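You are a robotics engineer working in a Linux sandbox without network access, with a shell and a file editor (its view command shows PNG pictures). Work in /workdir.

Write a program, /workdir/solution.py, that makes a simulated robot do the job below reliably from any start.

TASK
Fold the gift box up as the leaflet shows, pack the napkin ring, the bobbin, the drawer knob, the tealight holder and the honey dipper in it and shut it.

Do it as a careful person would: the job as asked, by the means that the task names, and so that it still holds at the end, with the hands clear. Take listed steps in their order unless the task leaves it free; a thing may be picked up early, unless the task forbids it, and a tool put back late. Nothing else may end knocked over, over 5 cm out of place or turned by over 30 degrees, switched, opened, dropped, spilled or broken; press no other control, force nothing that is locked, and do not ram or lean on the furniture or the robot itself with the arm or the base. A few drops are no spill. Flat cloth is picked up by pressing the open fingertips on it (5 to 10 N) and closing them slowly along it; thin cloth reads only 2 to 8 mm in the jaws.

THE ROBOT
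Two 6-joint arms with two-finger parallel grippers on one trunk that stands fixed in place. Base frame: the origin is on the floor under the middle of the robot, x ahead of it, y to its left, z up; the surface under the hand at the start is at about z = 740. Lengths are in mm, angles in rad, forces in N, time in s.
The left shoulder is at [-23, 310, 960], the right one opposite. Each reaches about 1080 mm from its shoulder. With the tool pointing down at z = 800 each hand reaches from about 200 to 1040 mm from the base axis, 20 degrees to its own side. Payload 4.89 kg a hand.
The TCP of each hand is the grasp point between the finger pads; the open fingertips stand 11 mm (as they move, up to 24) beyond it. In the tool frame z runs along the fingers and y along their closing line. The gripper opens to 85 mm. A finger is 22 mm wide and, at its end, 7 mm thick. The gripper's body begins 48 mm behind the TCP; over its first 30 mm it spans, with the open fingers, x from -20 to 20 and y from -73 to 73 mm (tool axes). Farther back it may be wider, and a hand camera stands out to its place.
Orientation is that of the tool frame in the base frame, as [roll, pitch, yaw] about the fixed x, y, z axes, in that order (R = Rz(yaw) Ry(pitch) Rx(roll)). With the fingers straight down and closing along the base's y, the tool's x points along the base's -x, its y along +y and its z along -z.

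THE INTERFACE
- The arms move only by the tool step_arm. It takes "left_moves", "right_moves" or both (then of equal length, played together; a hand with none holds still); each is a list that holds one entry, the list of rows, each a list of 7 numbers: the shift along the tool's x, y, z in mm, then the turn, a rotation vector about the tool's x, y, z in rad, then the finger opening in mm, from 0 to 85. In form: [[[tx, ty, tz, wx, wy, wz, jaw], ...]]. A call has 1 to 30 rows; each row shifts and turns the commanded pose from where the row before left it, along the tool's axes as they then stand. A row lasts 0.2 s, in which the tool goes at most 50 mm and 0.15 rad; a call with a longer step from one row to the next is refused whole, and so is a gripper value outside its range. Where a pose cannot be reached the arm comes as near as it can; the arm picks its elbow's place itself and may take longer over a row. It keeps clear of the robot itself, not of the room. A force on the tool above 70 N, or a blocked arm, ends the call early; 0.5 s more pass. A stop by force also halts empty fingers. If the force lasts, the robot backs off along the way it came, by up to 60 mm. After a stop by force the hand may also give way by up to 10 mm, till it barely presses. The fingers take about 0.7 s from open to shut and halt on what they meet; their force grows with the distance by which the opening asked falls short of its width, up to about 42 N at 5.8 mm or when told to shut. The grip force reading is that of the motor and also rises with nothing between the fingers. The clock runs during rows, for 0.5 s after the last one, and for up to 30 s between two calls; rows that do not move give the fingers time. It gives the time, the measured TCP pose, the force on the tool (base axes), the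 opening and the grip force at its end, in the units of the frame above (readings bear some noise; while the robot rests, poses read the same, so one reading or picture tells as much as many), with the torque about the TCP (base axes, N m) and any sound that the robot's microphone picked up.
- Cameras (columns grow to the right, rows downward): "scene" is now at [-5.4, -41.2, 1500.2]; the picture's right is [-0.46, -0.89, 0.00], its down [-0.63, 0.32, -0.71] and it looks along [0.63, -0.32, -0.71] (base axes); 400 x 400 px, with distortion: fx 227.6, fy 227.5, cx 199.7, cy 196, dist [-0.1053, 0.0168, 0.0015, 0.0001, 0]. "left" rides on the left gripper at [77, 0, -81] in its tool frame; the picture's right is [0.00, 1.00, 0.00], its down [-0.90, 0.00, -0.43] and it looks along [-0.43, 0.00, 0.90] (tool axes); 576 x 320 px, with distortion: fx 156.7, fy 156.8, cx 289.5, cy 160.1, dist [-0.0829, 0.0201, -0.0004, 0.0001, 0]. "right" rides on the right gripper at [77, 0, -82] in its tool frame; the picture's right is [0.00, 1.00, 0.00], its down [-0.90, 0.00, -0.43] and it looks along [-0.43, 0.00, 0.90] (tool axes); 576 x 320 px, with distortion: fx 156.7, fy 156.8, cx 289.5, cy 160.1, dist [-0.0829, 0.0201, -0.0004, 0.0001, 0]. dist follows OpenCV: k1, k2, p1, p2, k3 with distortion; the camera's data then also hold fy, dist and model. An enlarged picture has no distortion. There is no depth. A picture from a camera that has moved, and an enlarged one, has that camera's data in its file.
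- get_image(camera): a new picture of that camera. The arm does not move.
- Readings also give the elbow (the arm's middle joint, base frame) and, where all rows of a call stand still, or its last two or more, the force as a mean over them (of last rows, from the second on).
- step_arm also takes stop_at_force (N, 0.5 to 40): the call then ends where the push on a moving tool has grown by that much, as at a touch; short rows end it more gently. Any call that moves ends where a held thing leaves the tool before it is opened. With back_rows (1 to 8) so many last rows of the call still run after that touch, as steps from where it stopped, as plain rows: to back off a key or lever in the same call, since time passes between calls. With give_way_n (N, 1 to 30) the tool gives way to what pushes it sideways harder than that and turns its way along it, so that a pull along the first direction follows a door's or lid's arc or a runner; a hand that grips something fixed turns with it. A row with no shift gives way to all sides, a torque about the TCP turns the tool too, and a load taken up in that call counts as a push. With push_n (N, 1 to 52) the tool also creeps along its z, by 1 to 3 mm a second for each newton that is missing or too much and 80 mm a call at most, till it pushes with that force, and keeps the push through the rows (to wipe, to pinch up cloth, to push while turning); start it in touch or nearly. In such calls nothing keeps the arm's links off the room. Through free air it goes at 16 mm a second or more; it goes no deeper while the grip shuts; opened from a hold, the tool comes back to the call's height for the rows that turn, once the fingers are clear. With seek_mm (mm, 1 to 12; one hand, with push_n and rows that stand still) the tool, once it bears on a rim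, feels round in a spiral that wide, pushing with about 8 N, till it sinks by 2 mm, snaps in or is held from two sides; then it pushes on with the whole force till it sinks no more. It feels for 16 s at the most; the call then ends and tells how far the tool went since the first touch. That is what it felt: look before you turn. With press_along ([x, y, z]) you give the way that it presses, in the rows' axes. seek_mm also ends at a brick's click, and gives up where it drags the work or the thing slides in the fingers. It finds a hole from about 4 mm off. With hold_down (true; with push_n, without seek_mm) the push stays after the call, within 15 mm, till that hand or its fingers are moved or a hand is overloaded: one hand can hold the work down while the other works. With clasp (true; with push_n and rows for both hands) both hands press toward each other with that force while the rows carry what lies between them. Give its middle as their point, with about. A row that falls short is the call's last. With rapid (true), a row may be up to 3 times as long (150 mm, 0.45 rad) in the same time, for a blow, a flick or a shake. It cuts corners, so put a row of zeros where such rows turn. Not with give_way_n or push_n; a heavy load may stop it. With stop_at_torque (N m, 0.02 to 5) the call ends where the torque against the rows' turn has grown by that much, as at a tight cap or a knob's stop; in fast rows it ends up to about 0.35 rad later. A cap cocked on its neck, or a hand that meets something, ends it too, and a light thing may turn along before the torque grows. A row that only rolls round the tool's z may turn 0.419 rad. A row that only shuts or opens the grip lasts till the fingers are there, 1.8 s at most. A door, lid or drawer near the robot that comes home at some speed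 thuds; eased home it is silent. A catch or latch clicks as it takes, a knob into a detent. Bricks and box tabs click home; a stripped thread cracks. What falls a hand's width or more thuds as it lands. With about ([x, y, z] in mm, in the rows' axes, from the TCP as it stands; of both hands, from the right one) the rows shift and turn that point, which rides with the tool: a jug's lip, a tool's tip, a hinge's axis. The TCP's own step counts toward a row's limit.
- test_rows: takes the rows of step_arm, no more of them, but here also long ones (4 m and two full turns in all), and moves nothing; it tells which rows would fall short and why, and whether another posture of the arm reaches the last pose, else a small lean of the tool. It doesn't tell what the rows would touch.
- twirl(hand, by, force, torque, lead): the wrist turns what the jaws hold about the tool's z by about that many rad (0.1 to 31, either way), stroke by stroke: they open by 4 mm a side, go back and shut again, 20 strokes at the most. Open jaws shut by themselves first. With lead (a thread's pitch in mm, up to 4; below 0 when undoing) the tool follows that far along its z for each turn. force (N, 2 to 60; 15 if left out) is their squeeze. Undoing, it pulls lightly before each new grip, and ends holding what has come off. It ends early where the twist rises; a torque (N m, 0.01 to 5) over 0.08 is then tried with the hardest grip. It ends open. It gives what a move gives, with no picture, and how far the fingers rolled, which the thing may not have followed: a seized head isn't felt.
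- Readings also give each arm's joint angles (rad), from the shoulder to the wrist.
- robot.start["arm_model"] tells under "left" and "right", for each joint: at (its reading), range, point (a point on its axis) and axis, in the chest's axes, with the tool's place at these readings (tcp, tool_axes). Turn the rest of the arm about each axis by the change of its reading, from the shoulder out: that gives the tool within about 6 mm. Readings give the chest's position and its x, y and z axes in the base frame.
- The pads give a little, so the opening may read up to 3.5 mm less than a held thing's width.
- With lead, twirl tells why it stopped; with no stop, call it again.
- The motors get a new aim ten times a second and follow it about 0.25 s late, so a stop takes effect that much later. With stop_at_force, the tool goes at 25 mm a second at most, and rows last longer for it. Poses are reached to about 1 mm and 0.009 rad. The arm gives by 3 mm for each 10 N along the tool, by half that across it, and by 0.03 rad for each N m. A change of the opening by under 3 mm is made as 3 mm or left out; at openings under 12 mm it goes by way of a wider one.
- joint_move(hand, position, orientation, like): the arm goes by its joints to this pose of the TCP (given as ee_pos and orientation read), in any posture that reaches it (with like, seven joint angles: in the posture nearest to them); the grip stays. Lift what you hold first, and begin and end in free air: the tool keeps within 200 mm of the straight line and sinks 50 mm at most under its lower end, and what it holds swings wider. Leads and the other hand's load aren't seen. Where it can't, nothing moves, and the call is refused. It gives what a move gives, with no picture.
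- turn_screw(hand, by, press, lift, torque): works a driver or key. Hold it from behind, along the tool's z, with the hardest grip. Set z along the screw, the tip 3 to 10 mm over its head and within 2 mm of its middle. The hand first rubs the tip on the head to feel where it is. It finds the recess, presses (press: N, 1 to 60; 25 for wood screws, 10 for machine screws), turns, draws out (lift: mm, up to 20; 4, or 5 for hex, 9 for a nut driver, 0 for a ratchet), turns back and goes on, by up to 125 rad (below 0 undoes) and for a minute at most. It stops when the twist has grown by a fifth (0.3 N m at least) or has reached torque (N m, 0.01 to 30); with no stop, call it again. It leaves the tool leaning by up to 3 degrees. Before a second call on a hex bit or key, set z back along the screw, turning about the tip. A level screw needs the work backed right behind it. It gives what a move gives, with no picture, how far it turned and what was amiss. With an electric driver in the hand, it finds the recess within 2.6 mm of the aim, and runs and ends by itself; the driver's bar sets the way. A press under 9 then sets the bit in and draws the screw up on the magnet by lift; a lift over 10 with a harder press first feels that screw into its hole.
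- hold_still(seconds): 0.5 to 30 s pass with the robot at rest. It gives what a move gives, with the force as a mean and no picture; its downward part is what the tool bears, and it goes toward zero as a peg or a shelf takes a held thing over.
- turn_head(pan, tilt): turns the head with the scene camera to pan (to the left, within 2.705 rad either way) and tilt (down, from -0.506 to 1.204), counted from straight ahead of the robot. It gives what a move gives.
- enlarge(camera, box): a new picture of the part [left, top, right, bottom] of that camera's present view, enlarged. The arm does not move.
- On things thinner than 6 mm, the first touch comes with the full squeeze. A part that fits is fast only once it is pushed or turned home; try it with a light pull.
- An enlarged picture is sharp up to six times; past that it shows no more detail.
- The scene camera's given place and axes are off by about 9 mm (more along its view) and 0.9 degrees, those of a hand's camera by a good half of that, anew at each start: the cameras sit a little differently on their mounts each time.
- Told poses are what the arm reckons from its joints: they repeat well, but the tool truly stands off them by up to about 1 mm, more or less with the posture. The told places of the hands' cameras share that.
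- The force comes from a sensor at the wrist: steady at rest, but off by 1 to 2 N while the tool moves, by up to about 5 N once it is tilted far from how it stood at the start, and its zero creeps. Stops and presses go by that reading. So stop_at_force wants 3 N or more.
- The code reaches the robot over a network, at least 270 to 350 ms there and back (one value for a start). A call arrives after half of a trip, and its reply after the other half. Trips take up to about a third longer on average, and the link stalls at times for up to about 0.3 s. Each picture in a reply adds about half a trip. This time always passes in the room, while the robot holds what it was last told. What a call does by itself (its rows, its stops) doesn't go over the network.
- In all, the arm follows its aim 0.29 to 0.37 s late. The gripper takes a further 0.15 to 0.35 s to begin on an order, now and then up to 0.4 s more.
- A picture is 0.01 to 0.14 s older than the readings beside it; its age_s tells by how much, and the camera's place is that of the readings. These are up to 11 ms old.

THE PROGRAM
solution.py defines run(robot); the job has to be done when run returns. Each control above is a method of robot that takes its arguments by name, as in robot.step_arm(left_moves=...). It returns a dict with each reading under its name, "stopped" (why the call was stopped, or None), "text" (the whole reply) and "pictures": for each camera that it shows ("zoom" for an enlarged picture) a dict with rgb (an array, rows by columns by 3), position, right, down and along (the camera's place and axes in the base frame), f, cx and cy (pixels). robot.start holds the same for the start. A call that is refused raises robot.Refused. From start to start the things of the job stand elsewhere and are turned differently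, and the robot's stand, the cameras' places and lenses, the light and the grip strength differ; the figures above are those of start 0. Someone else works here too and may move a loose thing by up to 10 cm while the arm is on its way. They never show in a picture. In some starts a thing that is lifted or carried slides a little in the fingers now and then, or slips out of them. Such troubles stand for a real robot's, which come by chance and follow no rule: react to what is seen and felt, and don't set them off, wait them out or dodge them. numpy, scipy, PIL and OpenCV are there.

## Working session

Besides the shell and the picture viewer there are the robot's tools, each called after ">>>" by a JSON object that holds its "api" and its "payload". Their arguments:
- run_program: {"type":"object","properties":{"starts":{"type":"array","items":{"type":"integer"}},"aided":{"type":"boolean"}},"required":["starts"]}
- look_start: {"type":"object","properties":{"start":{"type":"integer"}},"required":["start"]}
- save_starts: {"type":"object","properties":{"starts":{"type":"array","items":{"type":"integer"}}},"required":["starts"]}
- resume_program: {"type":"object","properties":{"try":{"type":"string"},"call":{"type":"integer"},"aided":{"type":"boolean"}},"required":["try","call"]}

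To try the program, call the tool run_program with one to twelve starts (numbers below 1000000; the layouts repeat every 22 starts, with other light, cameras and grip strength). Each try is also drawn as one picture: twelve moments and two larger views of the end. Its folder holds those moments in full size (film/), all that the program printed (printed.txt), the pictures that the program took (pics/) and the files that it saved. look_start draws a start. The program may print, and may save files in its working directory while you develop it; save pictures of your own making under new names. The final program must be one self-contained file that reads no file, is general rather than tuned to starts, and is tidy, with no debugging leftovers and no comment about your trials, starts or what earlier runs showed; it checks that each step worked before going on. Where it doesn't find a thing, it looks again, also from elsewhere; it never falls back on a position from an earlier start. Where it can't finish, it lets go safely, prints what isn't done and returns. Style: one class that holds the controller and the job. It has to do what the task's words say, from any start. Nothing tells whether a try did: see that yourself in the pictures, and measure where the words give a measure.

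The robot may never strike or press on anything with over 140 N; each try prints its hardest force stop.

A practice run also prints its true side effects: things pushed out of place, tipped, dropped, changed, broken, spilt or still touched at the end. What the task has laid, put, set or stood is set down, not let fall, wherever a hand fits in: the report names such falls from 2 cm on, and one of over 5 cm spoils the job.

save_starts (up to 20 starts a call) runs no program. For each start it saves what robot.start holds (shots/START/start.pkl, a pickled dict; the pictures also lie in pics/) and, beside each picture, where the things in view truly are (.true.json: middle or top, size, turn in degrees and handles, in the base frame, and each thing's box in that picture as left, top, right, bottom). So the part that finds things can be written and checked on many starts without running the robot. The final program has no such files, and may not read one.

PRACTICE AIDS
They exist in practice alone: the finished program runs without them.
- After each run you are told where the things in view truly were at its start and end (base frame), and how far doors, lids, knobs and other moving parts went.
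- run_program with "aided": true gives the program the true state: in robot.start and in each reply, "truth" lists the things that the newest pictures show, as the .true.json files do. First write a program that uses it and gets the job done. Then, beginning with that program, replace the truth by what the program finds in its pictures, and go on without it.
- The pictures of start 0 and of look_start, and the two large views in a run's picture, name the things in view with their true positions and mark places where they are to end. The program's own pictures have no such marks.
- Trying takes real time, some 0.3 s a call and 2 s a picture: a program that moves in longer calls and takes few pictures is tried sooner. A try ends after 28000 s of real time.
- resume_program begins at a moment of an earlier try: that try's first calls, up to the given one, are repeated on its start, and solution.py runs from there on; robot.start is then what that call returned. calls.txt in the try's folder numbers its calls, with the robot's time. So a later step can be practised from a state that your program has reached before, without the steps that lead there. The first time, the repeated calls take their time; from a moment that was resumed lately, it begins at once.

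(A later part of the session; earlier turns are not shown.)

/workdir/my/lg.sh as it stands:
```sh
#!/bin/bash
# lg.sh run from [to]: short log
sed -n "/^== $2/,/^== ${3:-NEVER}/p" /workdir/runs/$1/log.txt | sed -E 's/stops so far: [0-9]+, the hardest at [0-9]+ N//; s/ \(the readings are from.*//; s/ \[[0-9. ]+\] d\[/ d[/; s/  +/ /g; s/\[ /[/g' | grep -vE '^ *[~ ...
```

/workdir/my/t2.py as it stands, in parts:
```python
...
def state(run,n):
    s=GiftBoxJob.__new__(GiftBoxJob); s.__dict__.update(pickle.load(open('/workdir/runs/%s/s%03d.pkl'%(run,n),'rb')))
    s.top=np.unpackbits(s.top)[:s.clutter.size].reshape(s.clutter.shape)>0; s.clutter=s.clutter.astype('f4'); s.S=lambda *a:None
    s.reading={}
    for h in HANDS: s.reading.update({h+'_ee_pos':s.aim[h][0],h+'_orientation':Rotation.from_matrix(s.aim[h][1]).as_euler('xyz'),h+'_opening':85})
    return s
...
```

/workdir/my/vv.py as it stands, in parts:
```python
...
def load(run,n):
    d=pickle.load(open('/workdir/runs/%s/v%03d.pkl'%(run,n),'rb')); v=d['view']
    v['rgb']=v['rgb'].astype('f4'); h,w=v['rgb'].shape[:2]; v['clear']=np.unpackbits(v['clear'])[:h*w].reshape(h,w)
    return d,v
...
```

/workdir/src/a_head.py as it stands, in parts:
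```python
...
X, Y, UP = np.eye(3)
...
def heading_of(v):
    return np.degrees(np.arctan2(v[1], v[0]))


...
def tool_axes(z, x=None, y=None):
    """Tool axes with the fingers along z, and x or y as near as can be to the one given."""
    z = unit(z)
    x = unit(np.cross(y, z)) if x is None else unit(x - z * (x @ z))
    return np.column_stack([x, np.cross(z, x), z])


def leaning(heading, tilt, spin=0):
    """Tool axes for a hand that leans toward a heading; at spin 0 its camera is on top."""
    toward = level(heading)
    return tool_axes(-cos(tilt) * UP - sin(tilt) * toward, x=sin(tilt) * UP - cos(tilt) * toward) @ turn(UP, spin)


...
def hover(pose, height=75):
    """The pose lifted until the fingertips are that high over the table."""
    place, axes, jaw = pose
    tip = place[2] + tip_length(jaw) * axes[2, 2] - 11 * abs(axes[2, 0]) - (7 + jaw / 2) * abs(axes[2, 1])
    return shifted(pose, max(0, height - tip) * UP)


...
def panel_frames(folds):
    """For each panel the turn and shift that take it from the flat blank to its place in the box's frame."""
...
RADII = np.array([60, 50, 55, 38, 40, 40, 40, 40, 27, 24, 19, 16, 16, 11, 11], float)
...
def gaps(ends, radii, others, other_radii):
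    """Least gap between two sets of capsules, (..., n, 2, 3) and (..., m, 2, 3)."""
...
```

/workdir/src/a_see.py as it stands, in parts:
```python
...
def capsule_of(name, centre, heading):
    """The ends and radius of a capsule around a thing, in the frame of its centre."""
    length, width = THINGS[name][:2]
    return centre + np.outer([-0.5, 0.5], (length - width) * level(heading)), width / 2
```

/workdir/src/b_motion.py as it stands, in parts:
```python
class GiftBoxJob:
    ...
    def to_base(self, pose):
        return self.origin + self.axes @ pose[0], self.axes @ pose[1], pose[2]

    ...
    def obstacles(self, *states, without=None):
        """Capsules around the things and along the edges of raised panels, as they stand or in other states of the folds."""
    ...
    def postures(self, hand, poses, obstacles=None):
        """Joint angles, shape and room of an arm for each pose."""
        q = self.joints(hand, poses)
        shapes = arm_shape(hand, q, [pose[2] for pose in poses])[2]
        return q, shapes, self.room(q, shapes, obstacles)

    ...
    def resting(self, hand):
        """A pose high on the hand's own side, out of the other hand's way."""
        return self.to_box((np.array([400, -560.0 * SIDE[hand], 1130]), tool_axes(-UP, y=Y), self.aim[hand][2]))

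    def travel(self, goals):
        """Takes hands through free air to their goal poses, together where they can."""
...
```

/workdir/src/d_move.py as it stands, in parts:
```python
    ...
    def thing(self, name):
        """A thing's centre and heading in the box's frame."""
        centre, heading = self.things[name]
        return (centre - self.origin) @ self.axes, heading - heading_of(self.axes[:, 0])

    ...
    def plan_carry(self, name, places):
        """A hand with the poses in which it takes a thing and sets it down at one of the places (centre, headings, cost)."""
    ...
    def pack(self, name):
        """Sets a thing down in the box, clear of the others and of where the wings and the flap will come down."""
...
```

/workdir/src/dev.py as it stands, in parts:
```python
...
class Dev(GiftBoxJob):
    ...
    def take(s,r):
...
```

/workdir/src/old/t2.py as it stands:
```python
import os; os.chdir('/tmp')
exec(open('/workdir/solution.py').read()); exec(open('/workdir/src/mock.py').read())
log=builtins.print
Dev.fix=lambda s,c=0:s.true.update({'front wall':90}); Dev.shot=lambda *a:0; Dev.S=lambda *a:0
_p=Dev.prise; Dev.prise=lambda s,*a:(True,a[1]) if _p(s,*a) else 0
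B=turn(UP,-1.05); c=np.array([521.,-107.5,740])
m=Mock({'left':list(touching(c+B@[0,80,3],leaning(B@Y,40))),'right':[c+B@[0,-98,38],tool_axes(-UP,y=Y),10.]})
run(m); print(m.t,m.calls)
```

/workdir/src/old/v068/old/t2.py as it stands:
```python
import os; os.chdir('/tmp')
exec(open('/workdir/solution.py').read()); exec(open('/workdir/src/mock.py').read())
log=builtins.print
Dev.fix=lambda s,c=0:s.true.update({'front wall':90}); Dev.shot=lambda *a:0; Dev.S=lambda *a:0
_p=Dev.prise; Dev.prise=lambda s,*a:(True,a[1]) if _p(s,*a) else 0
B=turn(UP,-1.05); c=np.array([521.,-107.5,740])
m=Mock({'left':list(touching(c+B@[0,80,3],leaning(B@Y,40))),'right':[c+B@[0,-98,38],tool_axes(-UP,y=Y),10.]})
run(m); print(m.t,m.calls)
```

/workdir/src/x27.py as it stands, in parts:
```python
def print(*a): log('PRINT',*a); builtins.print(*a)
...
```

```bash
cd /workdir; grep '^==' runs/079_start24/log.txt | tr '\n' ';' | sed 's/cpu=[0-9]*//g'; echo; W=200 my/lg.sh 079_start24 "napkin ring" | head -60
```

```text
== survey  #0 t=0 ;== right side  #22 t=41 ;== left side  #75 t=170 ;== right front ear  #87 t=216 ;== left front ear  #100 t=259 ;== right back ear  #111 t=297 ;== left back ear  #122 t=333 ;== front wall  #133 t=371 ;== back wall  #162 t=460 ;== back wall  #165 t=465 ;== back wall  #177 t=485 ;== back wall  #180 t=489 ;== right lid wing  #193 t=529 ;== lid flap  #212 t=581 ;== left lid wing  #229 t=627 ;== back wall  #243 t=671 ;== honey dipper  #256 t=712 ;== honey dipper  #271 t=747 ;== tealight holder  #282 t=772 ;== napkin ring  #293 t=803 ;== bobbin  #306 t=834 ;== end  #404 t=1003 ;
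== napkin ring #293 t=803 cpu=39
refind napkin ring 4.3 [0.6609241137576514] #295 809.8 L [411.8 -344.7 100.5] F [0 0 0] j68 d[-1.8 1.9] 0.1 
refind napkin ring 1.1 [0.4523324407808224] #297 812.6 L [410.5 -339.8 100.9] F [0 0 0] j68 d[-1.8 1.9] 0.1 
lifted #300 819.9 L [410.4 -339.9 107.8] F [0 0 -1] j44 d[-1.8 1.9] 0.1 
down #303 828.8 L [42.4 11.5 28.9] F [0 0 0] j44 d[-2. 1.5] -0.2 
 fit [306] ok [(160, 163)] d[-0.3 -0.8] -0.1 | LBE 91(84) BW 28(32) lid 11(5)
set napkin ring [0.6 -0.9 -3. ] #306 834.4 L [53.7 -15.7 153.2] F [0 1 0] j85 d[-0.3 -0.8] -0.1 
== bobbin #306 t=834 cpu=42
refind bobbin 1.7 [0.3945338441404525] #308 839.2 L [333.9 -367.4 103.1] F [0 0 0] j57 d[-0.1 -0.7] -0.2 
lifted #311 846.9 L [334.4 -366.9 108.2] F [0 0 -1] j32 d[-0.1 -0.7] -0.2 
down #314 855.6 L [-29.6 -48.1 26. ] F [0 0 0] j32 d[-0.8 -1.3] -0.5 tilt4 
 ! 859.2 heard: thud
 fit [317] FAILED [(0, 169)] d[72.8 -110.1] -118.8 | LBE 91(84) BW 28(32) lid 11(5)
 fit [319] FAILED [(0, 392)] d[72.8 -110.1] -118.8 BW 28(32)+-8.0 lid 11(5)+-8.0 | LBE 91(84)
 fit [321] FAILED [(0, 402)] d[72.8 -110.1] -118.8 BW 28(32)+-8.0 lid 11(5)+-8.0 | LBE 91(84)
 fit [323] FAILED [(22, 417)] d[72.8 -110.1] -118.8 BW 28(32)+-5.6 lid 11(5)+-6.7 | LBE 91(84)
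 fit [325] FAILED [(60, 362)] d[72.8 -110.1] -118.8 BW 28(32)+-8.0 lid 11(5)+-8.0 | LBE 91(84)
 fit [325] FAILED [(11, 290)] d[215.3 552.6] -154.8 BW 28(32)+-7.7 lid 11(5)+-8.0 | LBE 91(84)
 fit [327] FAILED [(162, 422)] d[215.3 552.6] -154.8 BW 28(32)+-3.6 lid 11(5)+-3.6 | LBE 91(84)
 fit [327] FAILED [(149, 455)] d[523.9 437.9] 175.2 BW 28(32)+-3.9 lid 11(5)+-4.0 | LBE 91(84)
PRINT Trying again: the box is not to be seen.
 fit [331] FAILED [(41, 360)] d[523.9 437.9] 175.2 BW 28(32)+-4.8 lid 11(5)+-5.5 | LBE 91(84)
 fit [331] FAILED [(42, 417)] d[558.6 468.6] 171.2 BW 28(32)+-5.0 lid 11(5)+-5.9 | LBE 91(84)
 fit [333] FAILED [(51, 472)] d[558.6 468.6] 171.2 BW 28(32)+-5.2 lid 11(5)+-6.2 | LBE 91(84)
 fit [333] FAILED [(23, 396)] d[679.9 33.6] 137.2 BW 28(32)+-6.1 lid 11(5)+-5.6 | LBE 91(84)
 fit [335] FAILED [(84, 422)] d[679.9 33.6] 137.2 BW 28(32)+-7.7 lid 11(5)+-7.3 | LBE 91(84)
 fit [335] FAILED [(53, 422)] d[474.5 645.6] -178.8 BW 28(32)+-5.8 lid 11(5)+-6.0 | LBE 91(84)
 fit [337] FAILED [(23, 436)] d[474.5 645.6] -178.8 BW 28(32)+-5.1 lid 11(5)+-6.1 | LBE 91(84)
 fit [337] FAILED [(17, 407)] d[693.1 944. ] 173.2 BW 28(32)+-5.2 lid 11(5)+-6.9 | LBE 91(84)
TRAVELOFF right [-0.6 -0.1 2. ] #338 896.1 R [21.3 337. 171.4] F [-1 -1 -2] j85 d[693.1 944. ] 173.2 
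 fit [339] FAILED [(62, 361)] d[693.1 944. ] 173.2 BW 28(32)+-3.2 lid 11(5)+-3.3 | LBE 91(84)
 fit [339] FAILED [(33, 437)] d[445. 1036.] -174.8 BW 28(32)+-8.0 lid 11(5)+-8.0 | LBE 91(84)
PRINT Trying again: the box is not to be seen.
 fit [345] FAILED [(56, 361)] d[445. 1036.] -174.8 BW 28(32)+-8.0 lid 11(5)+-8.0 | LBE 91(84)
 fit [345] FAILED [(4, 187)] d[932.3 708.8] 155.2 BW 28(32)+-5.5 lid 11(5)+-6.5 | LBE 91(84)
 fit [347] FAILED [(14, 360)] d[932.3 708.8] 155.2 BW 28(32)+-8.0 lid 11(5)+-8.0 | LBE 91(84)
 fit [347] FAILED [(72, 363)] d[834.4 646.1] 159.2 BW 28(32)+-5.0 lid 11(5)+-6.2 | LBE 91(84)
 fit [349] FAILED [(166, 498)] d[834.4 646.1] 159.2 BW 28(32)+-3.1 lid 11(5)+-3.7 | LBE 91(84)
 fit [349] FAILED [(167, 482)] d[1063.1 169.5] 129.2 BW 28(32)+-3.1 lid 11(5)+-3.7 | LBE 91(84)
 fit [351] FAILED [(168, 507)] d[1063.1 169.5] 129.2 BW 28(32)+-3.7 lid 11(5)+-4.4 | LBE 91(84)
 fit [351] FAILED [(177, 534)] d[827.4 614.5] 157.2 BW 28(32)+-3.6 lid 11(5)+-4.3 | LBE 91(84)
 fit [353] FAILED [(155, 491)] d[827.4 614.5] 157.2 BW 28(32)+-3.6 lid 11(5)+-4.8 | LBE 91(84)
 fit [353] FAILED [(195, 504)] d[1059.8 134.6] 127.2 BW 28(32)+-3.0 lid 11(5)+-3.7 | LBE 91(84)
PRINT Trying again: the box is not to be seen.
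 fit [357] FAILED [(149, 382)] d[1059.8 134.6] 127.2 BW 28(32)+-3.0 lid 11(5)+-3.7 | LBE 91(84)
 fit [357] FAILED [(23, 349)] d[726.5 -624.7] 83.2 BW 28(32)+-5.2 lid 11(5)+-6.0 | LBE 91(84)
 fit [359] FAILED [(56, 469)] d[726.5 -624.7] 83.2 BW 28(32)+-4.6 lid 11(5)+-5.2 | LBE 91(84)
 fit [359] FAILED [(24, 401)] d[45.3 -728.3] 43.2 BW 28(32)+-5.2 lid 11(5)+-6.0 | LBE 91(84)
 fit [361] FAILED [(11, 403)] d[45.3 -728.3] 43.2 BW 28(32)+-4.9 lid 11(5)+-6.4 | LBE 91(84)
 fit [361] FAILED [(57, 395)] d[-266.7 -551.9] 19.2 BW 28(32)+-4.5 lid 11(5)+-4.8 | LBE 91(84)
 fit [363] FAILED [(43, 369)] d[-266.7 -551.9] 19.2 BW 28(32)+-7.8 lid 11(5)+-6.4 | LBE 91(84)
 fit [363] FAILED [(64, 361)] d[76.5 -621.2] 61.2 BW 28(32)+-8.0 lid 11(5)+-8.0 | LBE 91(84)
 fit [365] FAILED [(86, 382)] d[76.5 -621.2] 61.2 BW 28(32)+-8.0 lid 11(5)+-8.0 | LBE 91(84)
 fit [365] FAILED [(63, 400)] d[352.4 -591.5] 77.2 BW 28(32)+-8.0 lid 11(5)+-8.0 | LBE 91(84)
PRINT Trying again: the box is not to be seen.
 fit [369] FAILED [(26, 316)] d[352.4 -591.5] 77.2 BW 28(32)+-8.0 lid 11(5)+-8.0 | LBE 91(84)
 fit [369] FAILED [(29, 297)] d[356.8 -570.9] 79.2 BW 28(32)+-8.0 lid 11(5)+-8.0 | LBE 91(84)
 fit [371] FAILED [(44, 380)] d[356.8 -570.9] 79.2 BW 28(32)+-8.0 lid 11(5)+-8.0 | LBE 91(84)
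 fit [371] FAILED [(45, 381)] d[344.4 -555.3] 81.2 BW 28(32)+-8.0 lid 11(5)+-8.0 | LBE 91(84)
 fit [373] FAILED [(32, 354)] d[344.4 -555.3] 81.2 BW 28(32)+-8.0 lid 11(5)+-8.0 | LBE 91(84)
```

```bash
cd /workdir; grep -h ADRIFT runs/079*/log.txt | python3 -c "
import sys,re
for l in sys.stdin:
    m=re.match(r'ADRIFT (\w+) \[(.*?)\]',l); e=[float(x) for x in m[2].split()]
    f=re.search(m[1][0].upper()+r' \[([^\]]*)\] F \[([^\]]*)\]',l)
    if not f: print('far',l[:80].strip()); continue
    p=[float(x) for x in f[1].split()]
    if e[2]>-3 or p[2]<85: print(m[1],e,p,f[2])
" | head -30; grep -A3 -B1 '^down *#314' runs/079_start24/log.txt | cut -c1-200; cd my; python3 - <<'E'
from t2 import *
s=state('079_start24',306); print(s.edge,s.origin,heading_of(s.axes[:,0]),{k:round(v) for k,v in s.folds.items()})
print((s.origin@s.edge[0]-s.edge[1]),{n:s.thing(n) for n in s.things})
import re
d=pickle.load(open('/workdir/runs/079_start24/v308.pkl','rb')); s.things=d['things']
name='bobbin'; s.whim=0; s.dice=np.random.default_rng(0)
s.carry=lambda n,pl: print(globals().update(P=s.plan_carry(n,pl())))
s.pack(name); hand,take,put,*_=P
print(hand,take[0],'put',put[0],'z',put[1][:,2],'x',put[1][:,0],'y',put[1][:,1],put[2])
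q,sh,room=s.postures(hand,[put]); ob=s.obstacles(without=name)
for k in range(15): 
    g=[gaps(sh[:,k:k+1],RADII[k:k+1],ob[0][j:j+1],ob[1][j:j+1])[0] for j in range(len(ob[1]))]
    if min(g)<30: print(k,'%.0f'%min(g),(ob[0][np.argmin(g)]-s.origin)@s.axes)
E
```

```text
right [-1.1, 2.2, -26.2] [19.9, -73.1, 84.6] 1 0 0
left [10.1, -0.3, 14.0] [74.7, -0.3, 43.4] 21  3 25
far ADRIFT right [ 3.2 -0.6  5.8] #141 381.2 L [ 48.1   0.9 217.2] F [-1  0  0] j85
far ADRIFT right [-1.5  5.6 -0.9] #172 472.6 L [ 47.7  -0.1 218.4] F [0 1 0] j85 d[
left [10.6, 0.2, 14.4] [73.5, 0.2, 43.8] 22  3 24
right [0.9, -4.1, -26.4] [33.9, 81.3, 80.2]  0 -2  1
far ADRIFT right [-0.   3.2  4. ] #231 644.6 d[ 0.1 39.1] 4.4
far ADRIFT right [-0.2 -4.  -3.2] #311 823.5 L [-120.6   -0.9  186.7] F [1 0 1] j85
far ADRIFT right [ 3.  -1.9  2.4] #130 357.6 L [ 46.9   0.2 217. ] F [ 1 -1  0] j85
far ADRIFT right [ 2.4 -1.5  4.3] #111 307.6 L [ 47.6  -0.1 217.4] F [0 0 0] j85 d[
left [1.5, -5.5, 0.9] [-156.3, 219.5, 68.2]  3 -1  0
left [2.1, -6.1, 0.4] [-155.7, 218.9, 67.7]  3 -1  1
left [-39.2, -5.9, 41.8] [-154.6, 219.1, 66.6]  2 -1  0
left [-0.0, 0.1, -44.2] [-154.1, 220.2, 63.1]  2 -1  0
left [-0.0, 0.1, -33.3] [-154.1, 220.2, 62.9]  2 -1  0
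left [-0.0, 0.0, -11.1] [-154.1, 220.2, 62.9]  2 -1  0
left [0.1, 0.2, -33.3] [-154.0, 220.2, 62.9]  2 -1  0
left [0.0, -0.0, -44.3] [-154.0, 220.2, 62.9]  2 -1  0
left [0.0, -0.0, -44.3] [-154.0, 220.2, 62.9]  2 -1  0
left [0.0, -0.0, -44.3] [-154.0, 220.2, 62.9]  2 -1  0
left [0.0, -0.0, -44.3] [-154.0, 220.2, 62.9]  2 -1 -1
left [0.0, -0.0, -44.3] [-154.0, 220.2, 62.9]  2 -1  0
left [0.0, -0.0, -44.3] [-154.0, 220.2, 62.9]  2 -1  0
far ADRIFT right [4.3 0.1 2. ] #29 52.6 d[ 3.4 -1.6] -4.6
left [11.0, -0.4, 15.2] [74.1, -0.4, 44.6] 21  0 24
far ADRIFT right [1.4 1.8 3.7] #119 329.4 L [ 48.   -0.7 216.7] F [0 0 0] j85 d[ 0.8
left [3.2, -7.1, 0.3] [-154.6, 217.9, 67.6] -1 -1  0
left [3.2, -7.1, 0.0] [-154.6, 217.9, 67.3] -1  0  0
left [-35.7, -6.4, 39.2] [-151.1, 218.6, 64.0] -1 -1  1
left [0.2, -0.5, -57.1] [-112.4, 224.7, 65.8] -1  0 -1
lifted   #311 846.9 L [ 334.4 -366.9  108.2] F [ 0  0 -1] j32 d[-0.1 -0.7] -0.2 
down     #314 855.6 L [-29.6 -48.1  26. ] F [0 0 0] j32 d[-0.8 -1.3] -0.5 tilt4 
   ! 859.2 heard: thud
   fit [317] FAILED [(0, 169)] [40. 40.  8.] d[  72.8 -110.1] -118.8 | LBE 91(84) BW 28(32) lid 11(5)
   fit [319] FAILED [(0, 392)] [40. 40.  8.] d[  72.8 -110.1] -118.8 BW 28(32)+-8.0 lid 11(5)+-8.0 | LBE 91(84)
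(array([0.7, 0.7, 0. ]), np.float64(520.0)) [382.  326.5 740. ] 17.821501975534108 {'base': 0, 'right side': 93, 'left side': 86, 'right front ear': 90, 'left front ear': 90, 'right back ear': 82, 'left back ear': 91, 'front wall': 89, 'wall top': 90, 'inner wall': 90, 'back wall': 28, 'lid': 11, 'right lid wing': 98, 'left lid wing': 98, 'lid flap': 67}
-19.039589900403598 {'drawer knob': (array([ 461.2, -222.8,   13. ]), np.float64(162.17849802446588)), 'bobbin': (array([ 333.2, -367.9,   13. ]), np.float64(27.178498024465892)), 'honey dipper': (array([-3.3, 65.9, 13. ]), np.float64(-0.5209763102509051)), 'tealight holder': (array([-39.8,   9.1,  13. ]), np.float64(162.17849802446588)), 'napkin ring': (array([42.6, 11.1, 13. ]), np.float64(27.178498024465892))}
None
left [ 333.2 -367.9   26.8] put [-30.  -48.   29.8] z [ 0.  0. -1.] x [-0.2  1.   0. ] y [1.  0.2 0. ] 40
11 17 [[-99.8  97.7  50. ]
 [-99.6 -97.7  50. ]]
13 24 [[-39.8   9.1  13. ]
 [-39.8   9.1  13. ]]
14 22 [[-39.8   9.1  13. ]
 [-39.8   9.1  13. ]]
```

View /workdir/runs/079_start24/film.png

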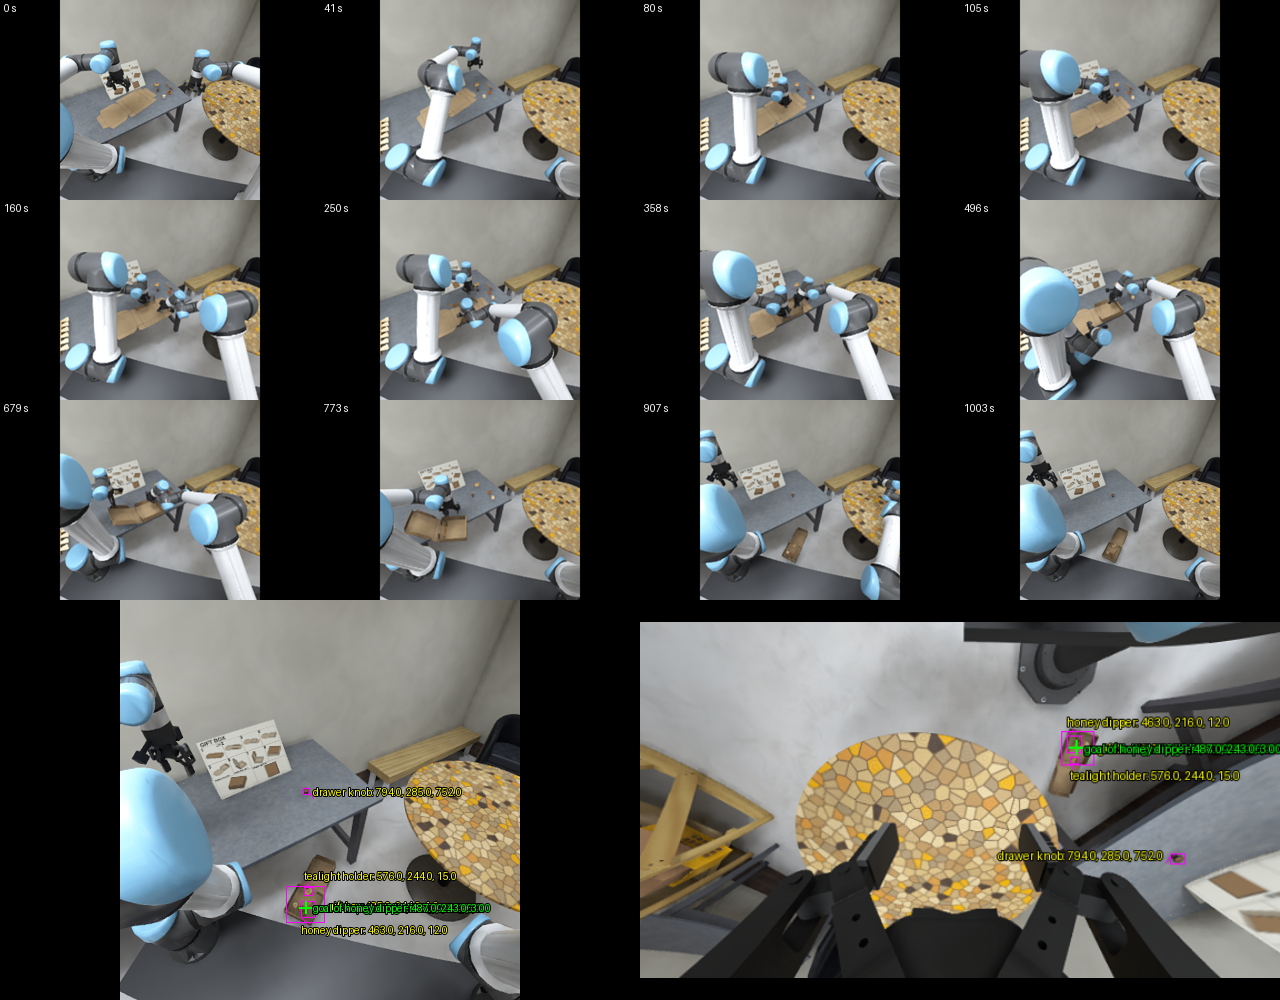

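```bash
cd /workdir; sed -n '/^== back wall  #243/,/^== tealight/p' runs/079_start24/log.txt | grep -v TRAVELOFF | sed -E 's/  +/ /g' | cut -c1-200; cd my; python3 - <<'E'
from t2 import *
for n in (162,180,193,229,243,256,271,282):
    s=state('079_start24',n); print(n,s.origin[:2],'%.1f'%heading_of(s.axes[:,0]),'depth %.0f along %.0f'%(s.origin@s.edge[0]-s.edge[1],s.origin@np.cross(UP,s.edge[0])))
E
```

```text
== back wall #243 t=671 cpu=31
plan left 16 spot [ 40. -15.] az 200 tilt 35 room 23 cpu 1.9
 fit [245, 246] ok [(155, 166), (135, 135)] [1.1 1.1 0.1] d[-0.3 0.9] -0.1 | LBE 91(83)
held #248 686.8 L [ 78.9 256.5 173.1] F [0 0 0] j30 hold22 d[0.8 0.4] -0.1 
option ('right lid wing', 1, 285, 30, 0) #248 686.8 L [ 78.9 256.5 173.1] F [0 0 0] j30 hold22 d[0.8 0.4] -0.1 
pinched #249 691.9 L [ 87.6 254.7 114. ] F [4 1 1] j3 hold25 d[0.8 0.2] 0.1 RW=99
up! #251 695.0 L [ 86.7 63.9 186.7] F [ 4 1 -3] j3 hold25 d[1. 0.8] 1.2 BW=88 lid=6 RBE=90
off #253 703.9 L [ 79.8 196.3 211.4] F [ 1 0 -1] j30 hold24 d[ 0.6 45.7] 2.2 RBE=84 RW=97
ADRIFT right [ 0.4 0.3 -16.4] #253 705.5 L [ 80.3 195.6 210.7] F [0 0 0] j30 R [ 32.9 -18.2 92. ] F [ 0 0 -1] j0 d[ 0.6 45.7] 2.2 
 fit [256] ok [(379, 387)] [1.6 1.6 0.2] d[ 0.8 -0.1] -0.2 BW 33(35)+-2.5 lid 7(6)+-2.9 | LBE 91(84)
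 fit [256] ok [(370, 377)] [1.6 1.6 0.2] d[ 0.8 -0.1] -0.2 BW 33(35)+-2.5 lid 7(6)+-2.9 | LBE 91(84)
== honey dipper #256 t=712 cpu=34
refind honey dipper 4.1 [0.7688675283227214] #258 716.2 L [ 182.5 -352.2 111.1] F [ 1 -1 1] j47 d[ 0.5 -0.2] -0.2 
refind honey dipper 1.7 [0.5304707087058996] #260 719.0 L [ 178.2 -353.5 110.6] F [ 1 -2 1] j47 d[ 0.5 -0.2] -0.2 
lifted #263 726.7 L [ 178.3 -353.4 111.3] F [ 1 -2 1] j14 d[ 0.5 -0.2] -0.2 
down #266 736.4 L [ 8.3 60.2 30.9] F [ 0 2 -1] j14 d[-119.3 191. ] -25.8 BW=32
 fit [269] FAILED [(0, 169)] [40. 40. 8.] d[-119.3 191.1] -25.8 | LBE 91(84)
 fit [271] FAILED [(0, 387)] [40. 40. 8.] d[-119.3 191. ] -25.8 BW 33(32)+-8.0 lid 7(5)+-8.0 | LBE 91(84)
 fit [271] ok [(200, 215)] [1.6 1.8 0.2] d[ 1.7 -0.3] -0.3 BW 28(32)+-2.6 lid 11(5)+-3.5 | LBE 91(84)
set honey dipper [ 164.9 -130.4 -3. ] #271 746.8 d[ 1.7 -0.3] -0.3 
NOT YET #271 746.8 d[ 1.7 -0.3] -0.3 
== honey dipper #271 t=747 cpu=36
refind honey dipper 1.5 [0.7461813304652449] #273 750.7 L [158.1 -69.8 107.1] F [0 0 0] j47 d[ 1.7 -0.3] -0.3 
lifted #276 758.2 L [158.2 -69.8 109.3] F [ 0 0 -1] j14 d[ 1.1 -0.3] -0.6 
down #279 766.3 L [-0.2 66.7 30.2] F [0 0 0] j14 d[ 1.1 -0.3] -0.6 
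 fit [282] ok [(167, 171)] [1.5 1.5 0.2] d[1.3 0.2] -0.1 | LBE 91(84) BW 28(32) lid 11(5)
set honey dipper [-1.7 0.9 -3. ] #282 772.3 L [ 53.8 0.8 153. ] F [ 0 0 -1] j85 d[1.3 0.2] -0.1 
== tealight holder #282 t=772 cpu=38
162 [599.3 274.6] 43.1 depth 98 along -230
180 [597.4 271.7] 42.9 depth 95 along -230
193 [600.2 271.4] 43.9 depth 96 along -233
229 [600.2 269.6] 42.9 depth 95 along -234
243 [600.8 269.7] 42.9 depth 96 along -234
256 [600.9 270.9] 43.9 depth 96 along -233
271 [380.8 325.6] 18.3 depth -21 along -39
282 [380.8 325.1] 17.8 depth -21 along -39
```

```bash
cd /workdir; for s in 29 33; do sed -n '/^== back wall/,$p' runs/079_start$s/log.txt | head -14 | sed -E 's/  +/ /g' | cut -c1-330; echo; done; sed -n '/^== left lid wing/,$p' runs/079_start36/log.txt | head -9 | sed -E 's/  +/ /g' | cut -c1-300
```

```text
== back wall #153 t=431 cpu=22
plan left 23 spot [ 0. -45.] az 260 tilt 25 room 24 cpu 1.9
ADRIFT left [ 1.5 -5.5 0.9] #153 435.6 L [-156.3 219.5 68.2] F [ 3 -1 0] j81 d[-0.2 -1.6] -0.3 tab [7.4 0.9]
 ! 435.6 left hand out of reach, approached as far as the arm can: row 7 (row 7: the arm would meet the robot's body; short by 6.0 mm and 0.035 rad)
ADRIFT left [ 2.1 -6.1 0.4] #154 436.8 L [-155.7 218.9 67.7] F [ 3 -1 1] j81 d[-0.1 -1.7] -0.2 tab [7.4 0.9]
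 ! 436.8 left hand out of reach, approached as far as the arm can: row 1 (row 1: the arm would meet the robot's body; short by 6.0 mm and 0.035 rad)
TRAVELOFF right [-1.7 2.9 -0.9] #156 441.3 L [-155.8 219. 67.7] F [ 3 -1 0] j81 R [ -1.7 -42.2 110.3] F [-1 -1 -1] j0 d[-0.1 -1.7] -0.3 tab [7.4 0.9]
 fit [157, 158] ok [(227, 229), (200, 206)] [1. 1. 0.1] d[-0.5 -1.1] -0.1 | LBE 89(82)
held #160 448.8 L [-156.2 219.1 68. ] F [ 3 -1 0] j81 hold24 d[-0. -1.8] -0.3 tab [7.4 0.9]
option ('left lid wing', -1, 225, 0, 28) #160 448.8 L [-156.2 219.1 68. ] F [ 3 -1 0] j81 hold24 d[-0. -1.8] -0.3 tab [7.4 0.9]
ADRIFT left [-39.2 -5.9 41.8] #160 450.0 L [-154.6 219.1 66.6] F [ 2 -1 0] j81 hold26 d[-0. -1.8] -0.3 tab [7.4 0.9]
 ! 450.0 left hand out of reach, approached as far as the arm can: row 1 (row 1: the arm would meet the robot's body; short by 17.0 mm and 0.0 rad)
PRINT Trying again: a hand could not reach its place.
ADRIFT left [ -0. 0.1 -44.2] #162 454.4 L [-154.1 220.2 63.1] F [ 2 -1 0] j0 hold24 d[-0. -1.8] -0.3 tab [7.4 0.9]

== back wall #162 t=456 cpu=21
plan left 23 spot [ 0. -45.] az 260 tilt 25 room 24 cpu 1.9
ADRIFT left [ 3.2 -7.1 0.3] #162 461.8 L [-154.6 217.9 67.6] F [-1 -1 0] j80 d[ 0.2 -1. ] -0.0 tab [7.5 0.5]
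 ! 461.8 left hand out of reach, approached as far as the arm can: row 7 (row 7: the arm would meet the robot's body; short by 7.0 mm and 0.052 rad)
ADRIFT left [ 3.2 -7.1 0. ] #163 463.1 L [-154.6 217.9 67.3] F [-1 0 0] j80 d[ 0.5 -1.3] 0.0 tab [7.5 0.5]
 ! 463.1 left hand out of reach, approached as far as the arm can: row 1 (row 1: the arm would meet the robot's body; short by 8.0 mm and 0.052 rad)
TRAVELOFF right [-0.4 1.4 -2.2] #165 467.8 L [-154.6 218. 67.3] F [-1 0 0] j80 R [ -0.4 -43.7 109. ] F [0 1 0] j0 d[ 0.2 -1.1] -0.0 tab [7.5 0.5]
 fit [166, 167] ok [(229, 232), (198, 202)] [1. 1. 0.1] d[ 0.5 -1.1] 0.1 | LBE 88(83)
held #169 475.6 L [-155.1 218.1 67.6] F [-1 0 0] j80 hold24 d[ 0.2 -1.1] -0.0 tab [7.5 0.5]
option ('left lid wing', -1, 225, 0, 28) #169 475.6 L [-155.1 218.1 67.6] F [-1 0 0] j80 hold24 d[ 0.2 -1.1] -0.0 tab [7.5 0.5]
ADRIFT left [-35.7 -6.4 39.2] #169 476.9 L [-151.1 218.6 64. ] F [-1 -1 1] j80 hold26 d[ 0.2 -1.1] -0.0 tab [7.5 0.5]
 ! 476.9 left hand out of reach, approached as far as the arm can: row 1 (row 1: the arm would meet the robot's body; short by 13.0 mm and 0.0 rad)
 ! 480.1 left hand out of reach, approached as far as the arm can: row 3 (row 3: the arm would meet the robot's body; short by 17.0 mm and 0.017 rad)
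PRINT Trying again: a hand could not reach its place.

== left lid wing #226 t=613 cpu=27
plan left 12 spot [ 50. 185.] az 220 tilt 25 room 24 cpu 2.2
ADRIFT right [ 1.1 -3. -3.6] #226 621.6 L [-170.5 215.1 163.5] F [-2 -1 1] j0 R [ 51. 172.5 146.1] F [0 0 0] j0 d[-1. -1.3] -0.1 
 fit [228, 229] ok [(338, 343), (82, 95)] [1.1 1.1 0.3] d[-0.6 -0.7] -0.1 | LBE 92(85)
held #231 630.1 L [-171.2 215. 163.9] F [-2 -1 1] j0 hold27 d[-1.1 9.4] -0.2 tilt25 lid=1
ADRIFT left [-104.2 -0.2 73.8] #231 632.4 L [-171.5 214.8 102.6] F [-1 -1 2] j0 hold44 d[-1.1 9.4] -0.2 tilt25 
 ! 632.4 left hand out of reach, approached as far as the arm can: row 2 (row 2: the arm would meet the robot's body; short by 4.0 mm and 0.0 rad)
ADRIFT left [-0.2 0.4 26.2] #232 633.5 L [-171.3 215.3 101.1] F [-1 -1 1] j0 hold43 d[-0.9 9.3] -0.1 tilt24 
 ! 633.5 left hand out of reach, approached as far as the arm can: row 1 (row 1: the arm would meet the robot's body; short by 8.0 mm and 0.0 rad)
```

```bash
cd /workdir/my; grep -h "robot's body" ../runs/0[4-7]*/log.txt | wc -l; grep -l "robot's body" ../runs/0[4-7]*/log.txt | tr '\n' ' '; cat > t22.py <<'E'
from t2 import *
import sys
def pose_from_view(run,n):
    v=pickle.load(open('/workdir/runs/%s/v%03d.pkl'%(run,n),'rb'))['view']
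    # camera axes in tool: right=y, down=(-.9,0,-.43), along=(-.43,0,.9); enlarge keeps direction?
    return v
import json,glob
for run,n in (('079_start29',157),('079_start33',166),('079_start36',228),('078_start10',228)):
    v=pose_from_view(run,n); print(run,v['camera'],v['place'],v['axes'][:,2],v['axes'][:,0])
v=pose_from_view('079_start24',260); print(v['place'],v['axes'])
E
python3 t22.py; cat ../runs/079_start29/pics/$(ls ../runs/079_start29/pics | grep json | tail -1) | head -c 600
```

```text
36
../runs/078_start10/log.txt ../runs/078_start8/log.txt ../runs/079_start29/log.txt ../runs/079_start33/log.txt ../runs/079_start36/log.txt 079_start29 left [351.9 211.  863.8] [ 0.2  0.8 -0.6] [-0.5 -0.5 -0.7]
079_start33 left [352.8 215.  863.4] [ 0.1  0.8 -0.6] [-0.5 -0.5 -0.7]
079_start36 left [253.6 232.5 926.4] [ 0.6  0.6 -0.5] [-0.7  0.7  0. ]
078_start10 left [278.9 259.4 937.2] [ 0.6  0.6 -0.5] [-0.7  0.7  0. ]
[890.4  66.8 872.5] [[-0.6  0.4  0.7]
 [ 0.8  0.3  0.6]
 [ 0.   0.9 -0.5]]
{"position": [0.9, 20.2, 1499.7], "right": [0.2284, -0.9736, -0.0001], "down": [-0.6906, -0.1619, -0.7048], "along": [0.6862, 0.1611, -0.7094], "f": 208.4, "cx": 199.7, "cy": 196.0, "fy": 208.3, "dist": [-0.1053, 0.0168, 0.0015, 0.0001, 0], "model": "radial", "age_s": 0.12}
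```

```bash
cd /workdir/my; grep -B4 "robot's body" ../runs/078_start8/log.txt | sed -E 's/  +/ /g' | cut -c1-200 | head -8; cat > t22.py <<'E'
from t2 import *
def show(run,n,poses,hand='left'):
    s=state(run,n); print(run,s.origin,heading_of(s.axes[:,0]))
    for p in poses:
        q,sh,room=s.postures(hand,[p]); print(' q',np.round(q[0],2).tolist(),'room',room)
        for k in range(11): print('   ',k,sh[0,k,0].round(),sh[0,k,1].round(),RADII[k])
    return s
def pinch(way):
    name='left lid wing'; side=-1
    rotation,shift=panel_frames({name:45})[name]
    return rotation@tool_axes(-side*X,y=way*UP)
show('079_start29',153,[(np.array([-154.1,220.2,62.9]),pinch(-1),80)])
show('079_start36',226,[(np.array([-171.3,215.3,101.1]),leaning(180,35,180),0)])
E
python3 t22.py
```

```text
== lid flap #261 t=665 cpu=29
plan left 1 spot [-50. 225.] az 200 tilt 35 room 24 cpu 1.1
 fit [263, 264] ok [(113, 115), (234, 234)] [1.1 1.1 0.1] d[0.4 1.4] -0.1 | LBE 93(86)
held #266 681.5 L [ -0.7 400.6 237.4] F [0 0 0] j0 hold27 d[ 1.2 13.2] -0.2 tilt26 BW=26
 ! 684.0 left hand out of reach, approached as far as the arm can: row 7 (row 7: the arm would meet the robot's body; short by 5.0 mm and 0.0 rad)
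--
== lid flap #289 t=729 cpu=31
plan left 0 spot [ 20. 185.] az 240 tilt 25 room 24 cpu 1.1
079_start29 [604.6 258.3 740. ] 44.13124795130752
 q [0.47, 0.51, 2.78, 3.61, 2.3, 2.69] room [33.]
    0 [ 43. 386. 960.] [-11. 279. 960.] 60.0
    1 [ -2. 297. 960.] [ 172.  209. 1309.] 50.0
    2 [ 233.  302. 1331.] [ 179.  195. 1331.] 55.0
    3 [ 242.  320. 1331.] [190. 346. 943.] 38.0
    4 [199. 364. 943.] [133. 233. 943.] 40.0
    5 [125. 237. 940.] [226. 186. 977.] 40.0
    6 [208. 180. 988.] [269. 239. 903.] 40.0
    7 [269. 239. 903.] [296. 266. 865.] 40.0
    8 [317. 224. 879.] [347. 202. 873.] 27.0
    9 [266. 290. 886.] [254. 278. 869.] 24.0
    10 [331. 300. 883.] [283. 253. 816.] 19.0
079_start36 [605.1 271.9 740. ] 44.02349704929775
 q [0.36, 0.05, 2.79, 3.12, 2.12, 1.05] room [30.8]
    0 [ 47. 384. 960.] [  4. 272. 960.] 60.0
    1 [ 11. 291. 960.] [  30.  284. 1360.] 50.0
    2 [  70.  387. 1384.] [  28.  275. 1384.] 55.0
    3 [  77.  406. 1384.] [ 188.  364. 1011.] 38.0
    4 [ 195.  383. 1011.] [ 143.  245. 1011.] 40.0
    5 [ 134.  249. 1008.] [ 241.  208. 1042.] 40.0
    6 [ 224.  203. 1056.] [274. 251. 957.] 40.0
    7 [274. 251. 957.] [296. 273. 913.] 40.0
    8 [261. 239. 904.] [244. 222. 876.] 27.0
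    9 [319. 278. 950.] [303. 296. 950.] 24.0
    10 [338. 248. 895.] [272. 315. 895.] 19.0
```

```bash
cd /workdir/my; sed -n '262,273p' ../runs/079_start24/calls.txt | tr '\n' ';'; echo; cat > t23.py <<'E'
from t2 import *
s=state('079_start24',256); s.whim=0; s.dice=np.random.default_rng(0)
d=pickle.load(open('/workdir/runs/079_start24/v260.pkl','rb')); s.things=d['things']; name='honey dipper'
def setp(h,p):
    s.aim[h]=s.to_base(p); s.reading.update({h+'_ee_pos':s.aim[h][0],h+'_orientation':Rotation.from_matrix(s.aim[h][1]).as_euler('xyz'),h+'_opening':p[2]})
s.carry=lambda n,pl: globals().update(P=s.plan_carry(n,pl()))
s.pack(name); setp(P[0],hover(P[1],85)); setp('right',s.resting('right')); s.pack(name)
hand,take,put,*_=P
print(hand,take[0],take[1][:,2],take[1][:,0],'put',put[0],put[1][:,2],put[1][:,0])
ends,r=capsule_of(name,*s.thing(name)); local=(ends-take[0])@take[1]
setp(hand,hover((*take[:2],0),85)); del s.things[name]
def play(paths,**k):
    for h,path in paths.items():
        for p in path:
            q,sh,room=s.postures(h,[p],s.obstacles()); e=local@p[1].T+p[0]
            print(h,p[0].round(),'tilt %.0f'%np.degrees(np.arccos(-p[1][2,2])),'room %.0f'%room[0],'dipper',e.round().tolist(),np.round(q[0],2).tolist())
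        setp(h,path[-1])
s.play=play
s.travel({hand:hover((*put[:2],0),85)})
E
python3 t23.py
```

```text
262 723.6 s step_arm;263 726.7 s step_arm;264 730.3 s step_arm;265 733.9 s step_arm;266 736.4 s step_arm;267 740.8 s step_arm;268 744.2 s step_arm;269 744.6 s enlarge;270 746.8 s step_arm;271 747.2 s enlarge;272 750.7 s step_arm;273 751.1 s enlarge;
left [ 177.6 -353.9   29.8] [ 0.6 -0.  -0.8] [-0.8  0.1 -0.6] put [ 7.9 60.9 32.8] [-0.6 -0.  -0.8] [ 0.8 -0.  -0.6]
left [ 181. -346.  109.] tilt 34 room 22 dipper [[145.0, -340.0, 93.0], [244.0, -352.0, 90.0]] [0.27, 1.26, 0.5, 2.07, 2.07, 0.8]
left [ 188. -321.  103.] tilt 29 room 31 dipper [[153.0, -307.0, 92.0], [248.0, -335.0, 79.0]] [0.24, 1.21, 0.58, 2.05, 2.02, 0.57]
left [ 194. -278.   96.] tilt 23 room 48 dipper [[164.0, -252.0, 93.0], [244.0, -303.0, 60.0]] [0.19, 1.12, 0.72, 2.01, 1.93, 0.2]
left [ 193. -232.   91.] tilt 16 room 39 dipper [[172.0, -198.0, 96.0], [227.0, -264.0, 44.0]] [0.13, 1.04, 0.85, 1.97, 1.84, -0.17]
left [ 184. -184.   87.] tilt 11 room 40 dipper [[176.0, -146.0, 98.0], [199.0, -219.0, 34.0]] [0.08, 0.95, 0.99, 1.93, 1.75, -0.54]
left [ 167. -136.   87.] tilt 8 room 68 dipper [[173.0, -98.0, 99.0], [162.0, -171.0, 31.0]] [0.03, 0.87, 1.12, 1.89, 1.67, -0.91]
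left [144. -89.  88.] tilt 11 room 40 dipper [[162.0, -55.0, 97.0], [119.0, -121.0, 36.0]] [-0.03, 0.78, 1.26, 1.86, 1.58, -1.29]
left [115. -45.  92.] tilt 16 room 20 dipper [[143.0, -17.0, 94.0], [73.0, -71.0, 47.0]] [-0.08, 0.7, 1.39, 1.82, 1.49, -1.66]
left [81. -3. 97.] tilt 23 room 26 dipper [[115.0, 16.0, 92.0], [27.0, -21.0, 63.0]] [-0.13, 0.61, 1.53, 1.78, 1.4, -2.03]
left [ 42.  34. 104.] tilt 29 room 59 dipper [[79.0, 42.0, 92.0], [-19.0, 25.0, 81.0]] [-0.19, 0.53, 1.66, 1.74, 1.31, -2.4]
left [ 17.  54. 109.] tilt 34 room 72 dipper [[53.0, 56.0, 93.0], [-47.0, 52.0, 91.0]] [-0.22, 0.48, 1.75, 1.72, 1.26, -2.63]
left [  8.  61. 111.] tilt 35 room 68 dipper [[44.0, 60.0, 94.0], [-56.0, 60.0, 94.0]] [-0.23, 0.46, 1.78, 1.71, 1.24, -2.71]
left [  8.  61. 111.] tilt 35 room 68 dipper [[44.0, 60.0, 94.0], [-56.0, 60.0, 94.0]] [-0.23, 0.46, 1.78, 1.71, 1.24, -2.71]
```

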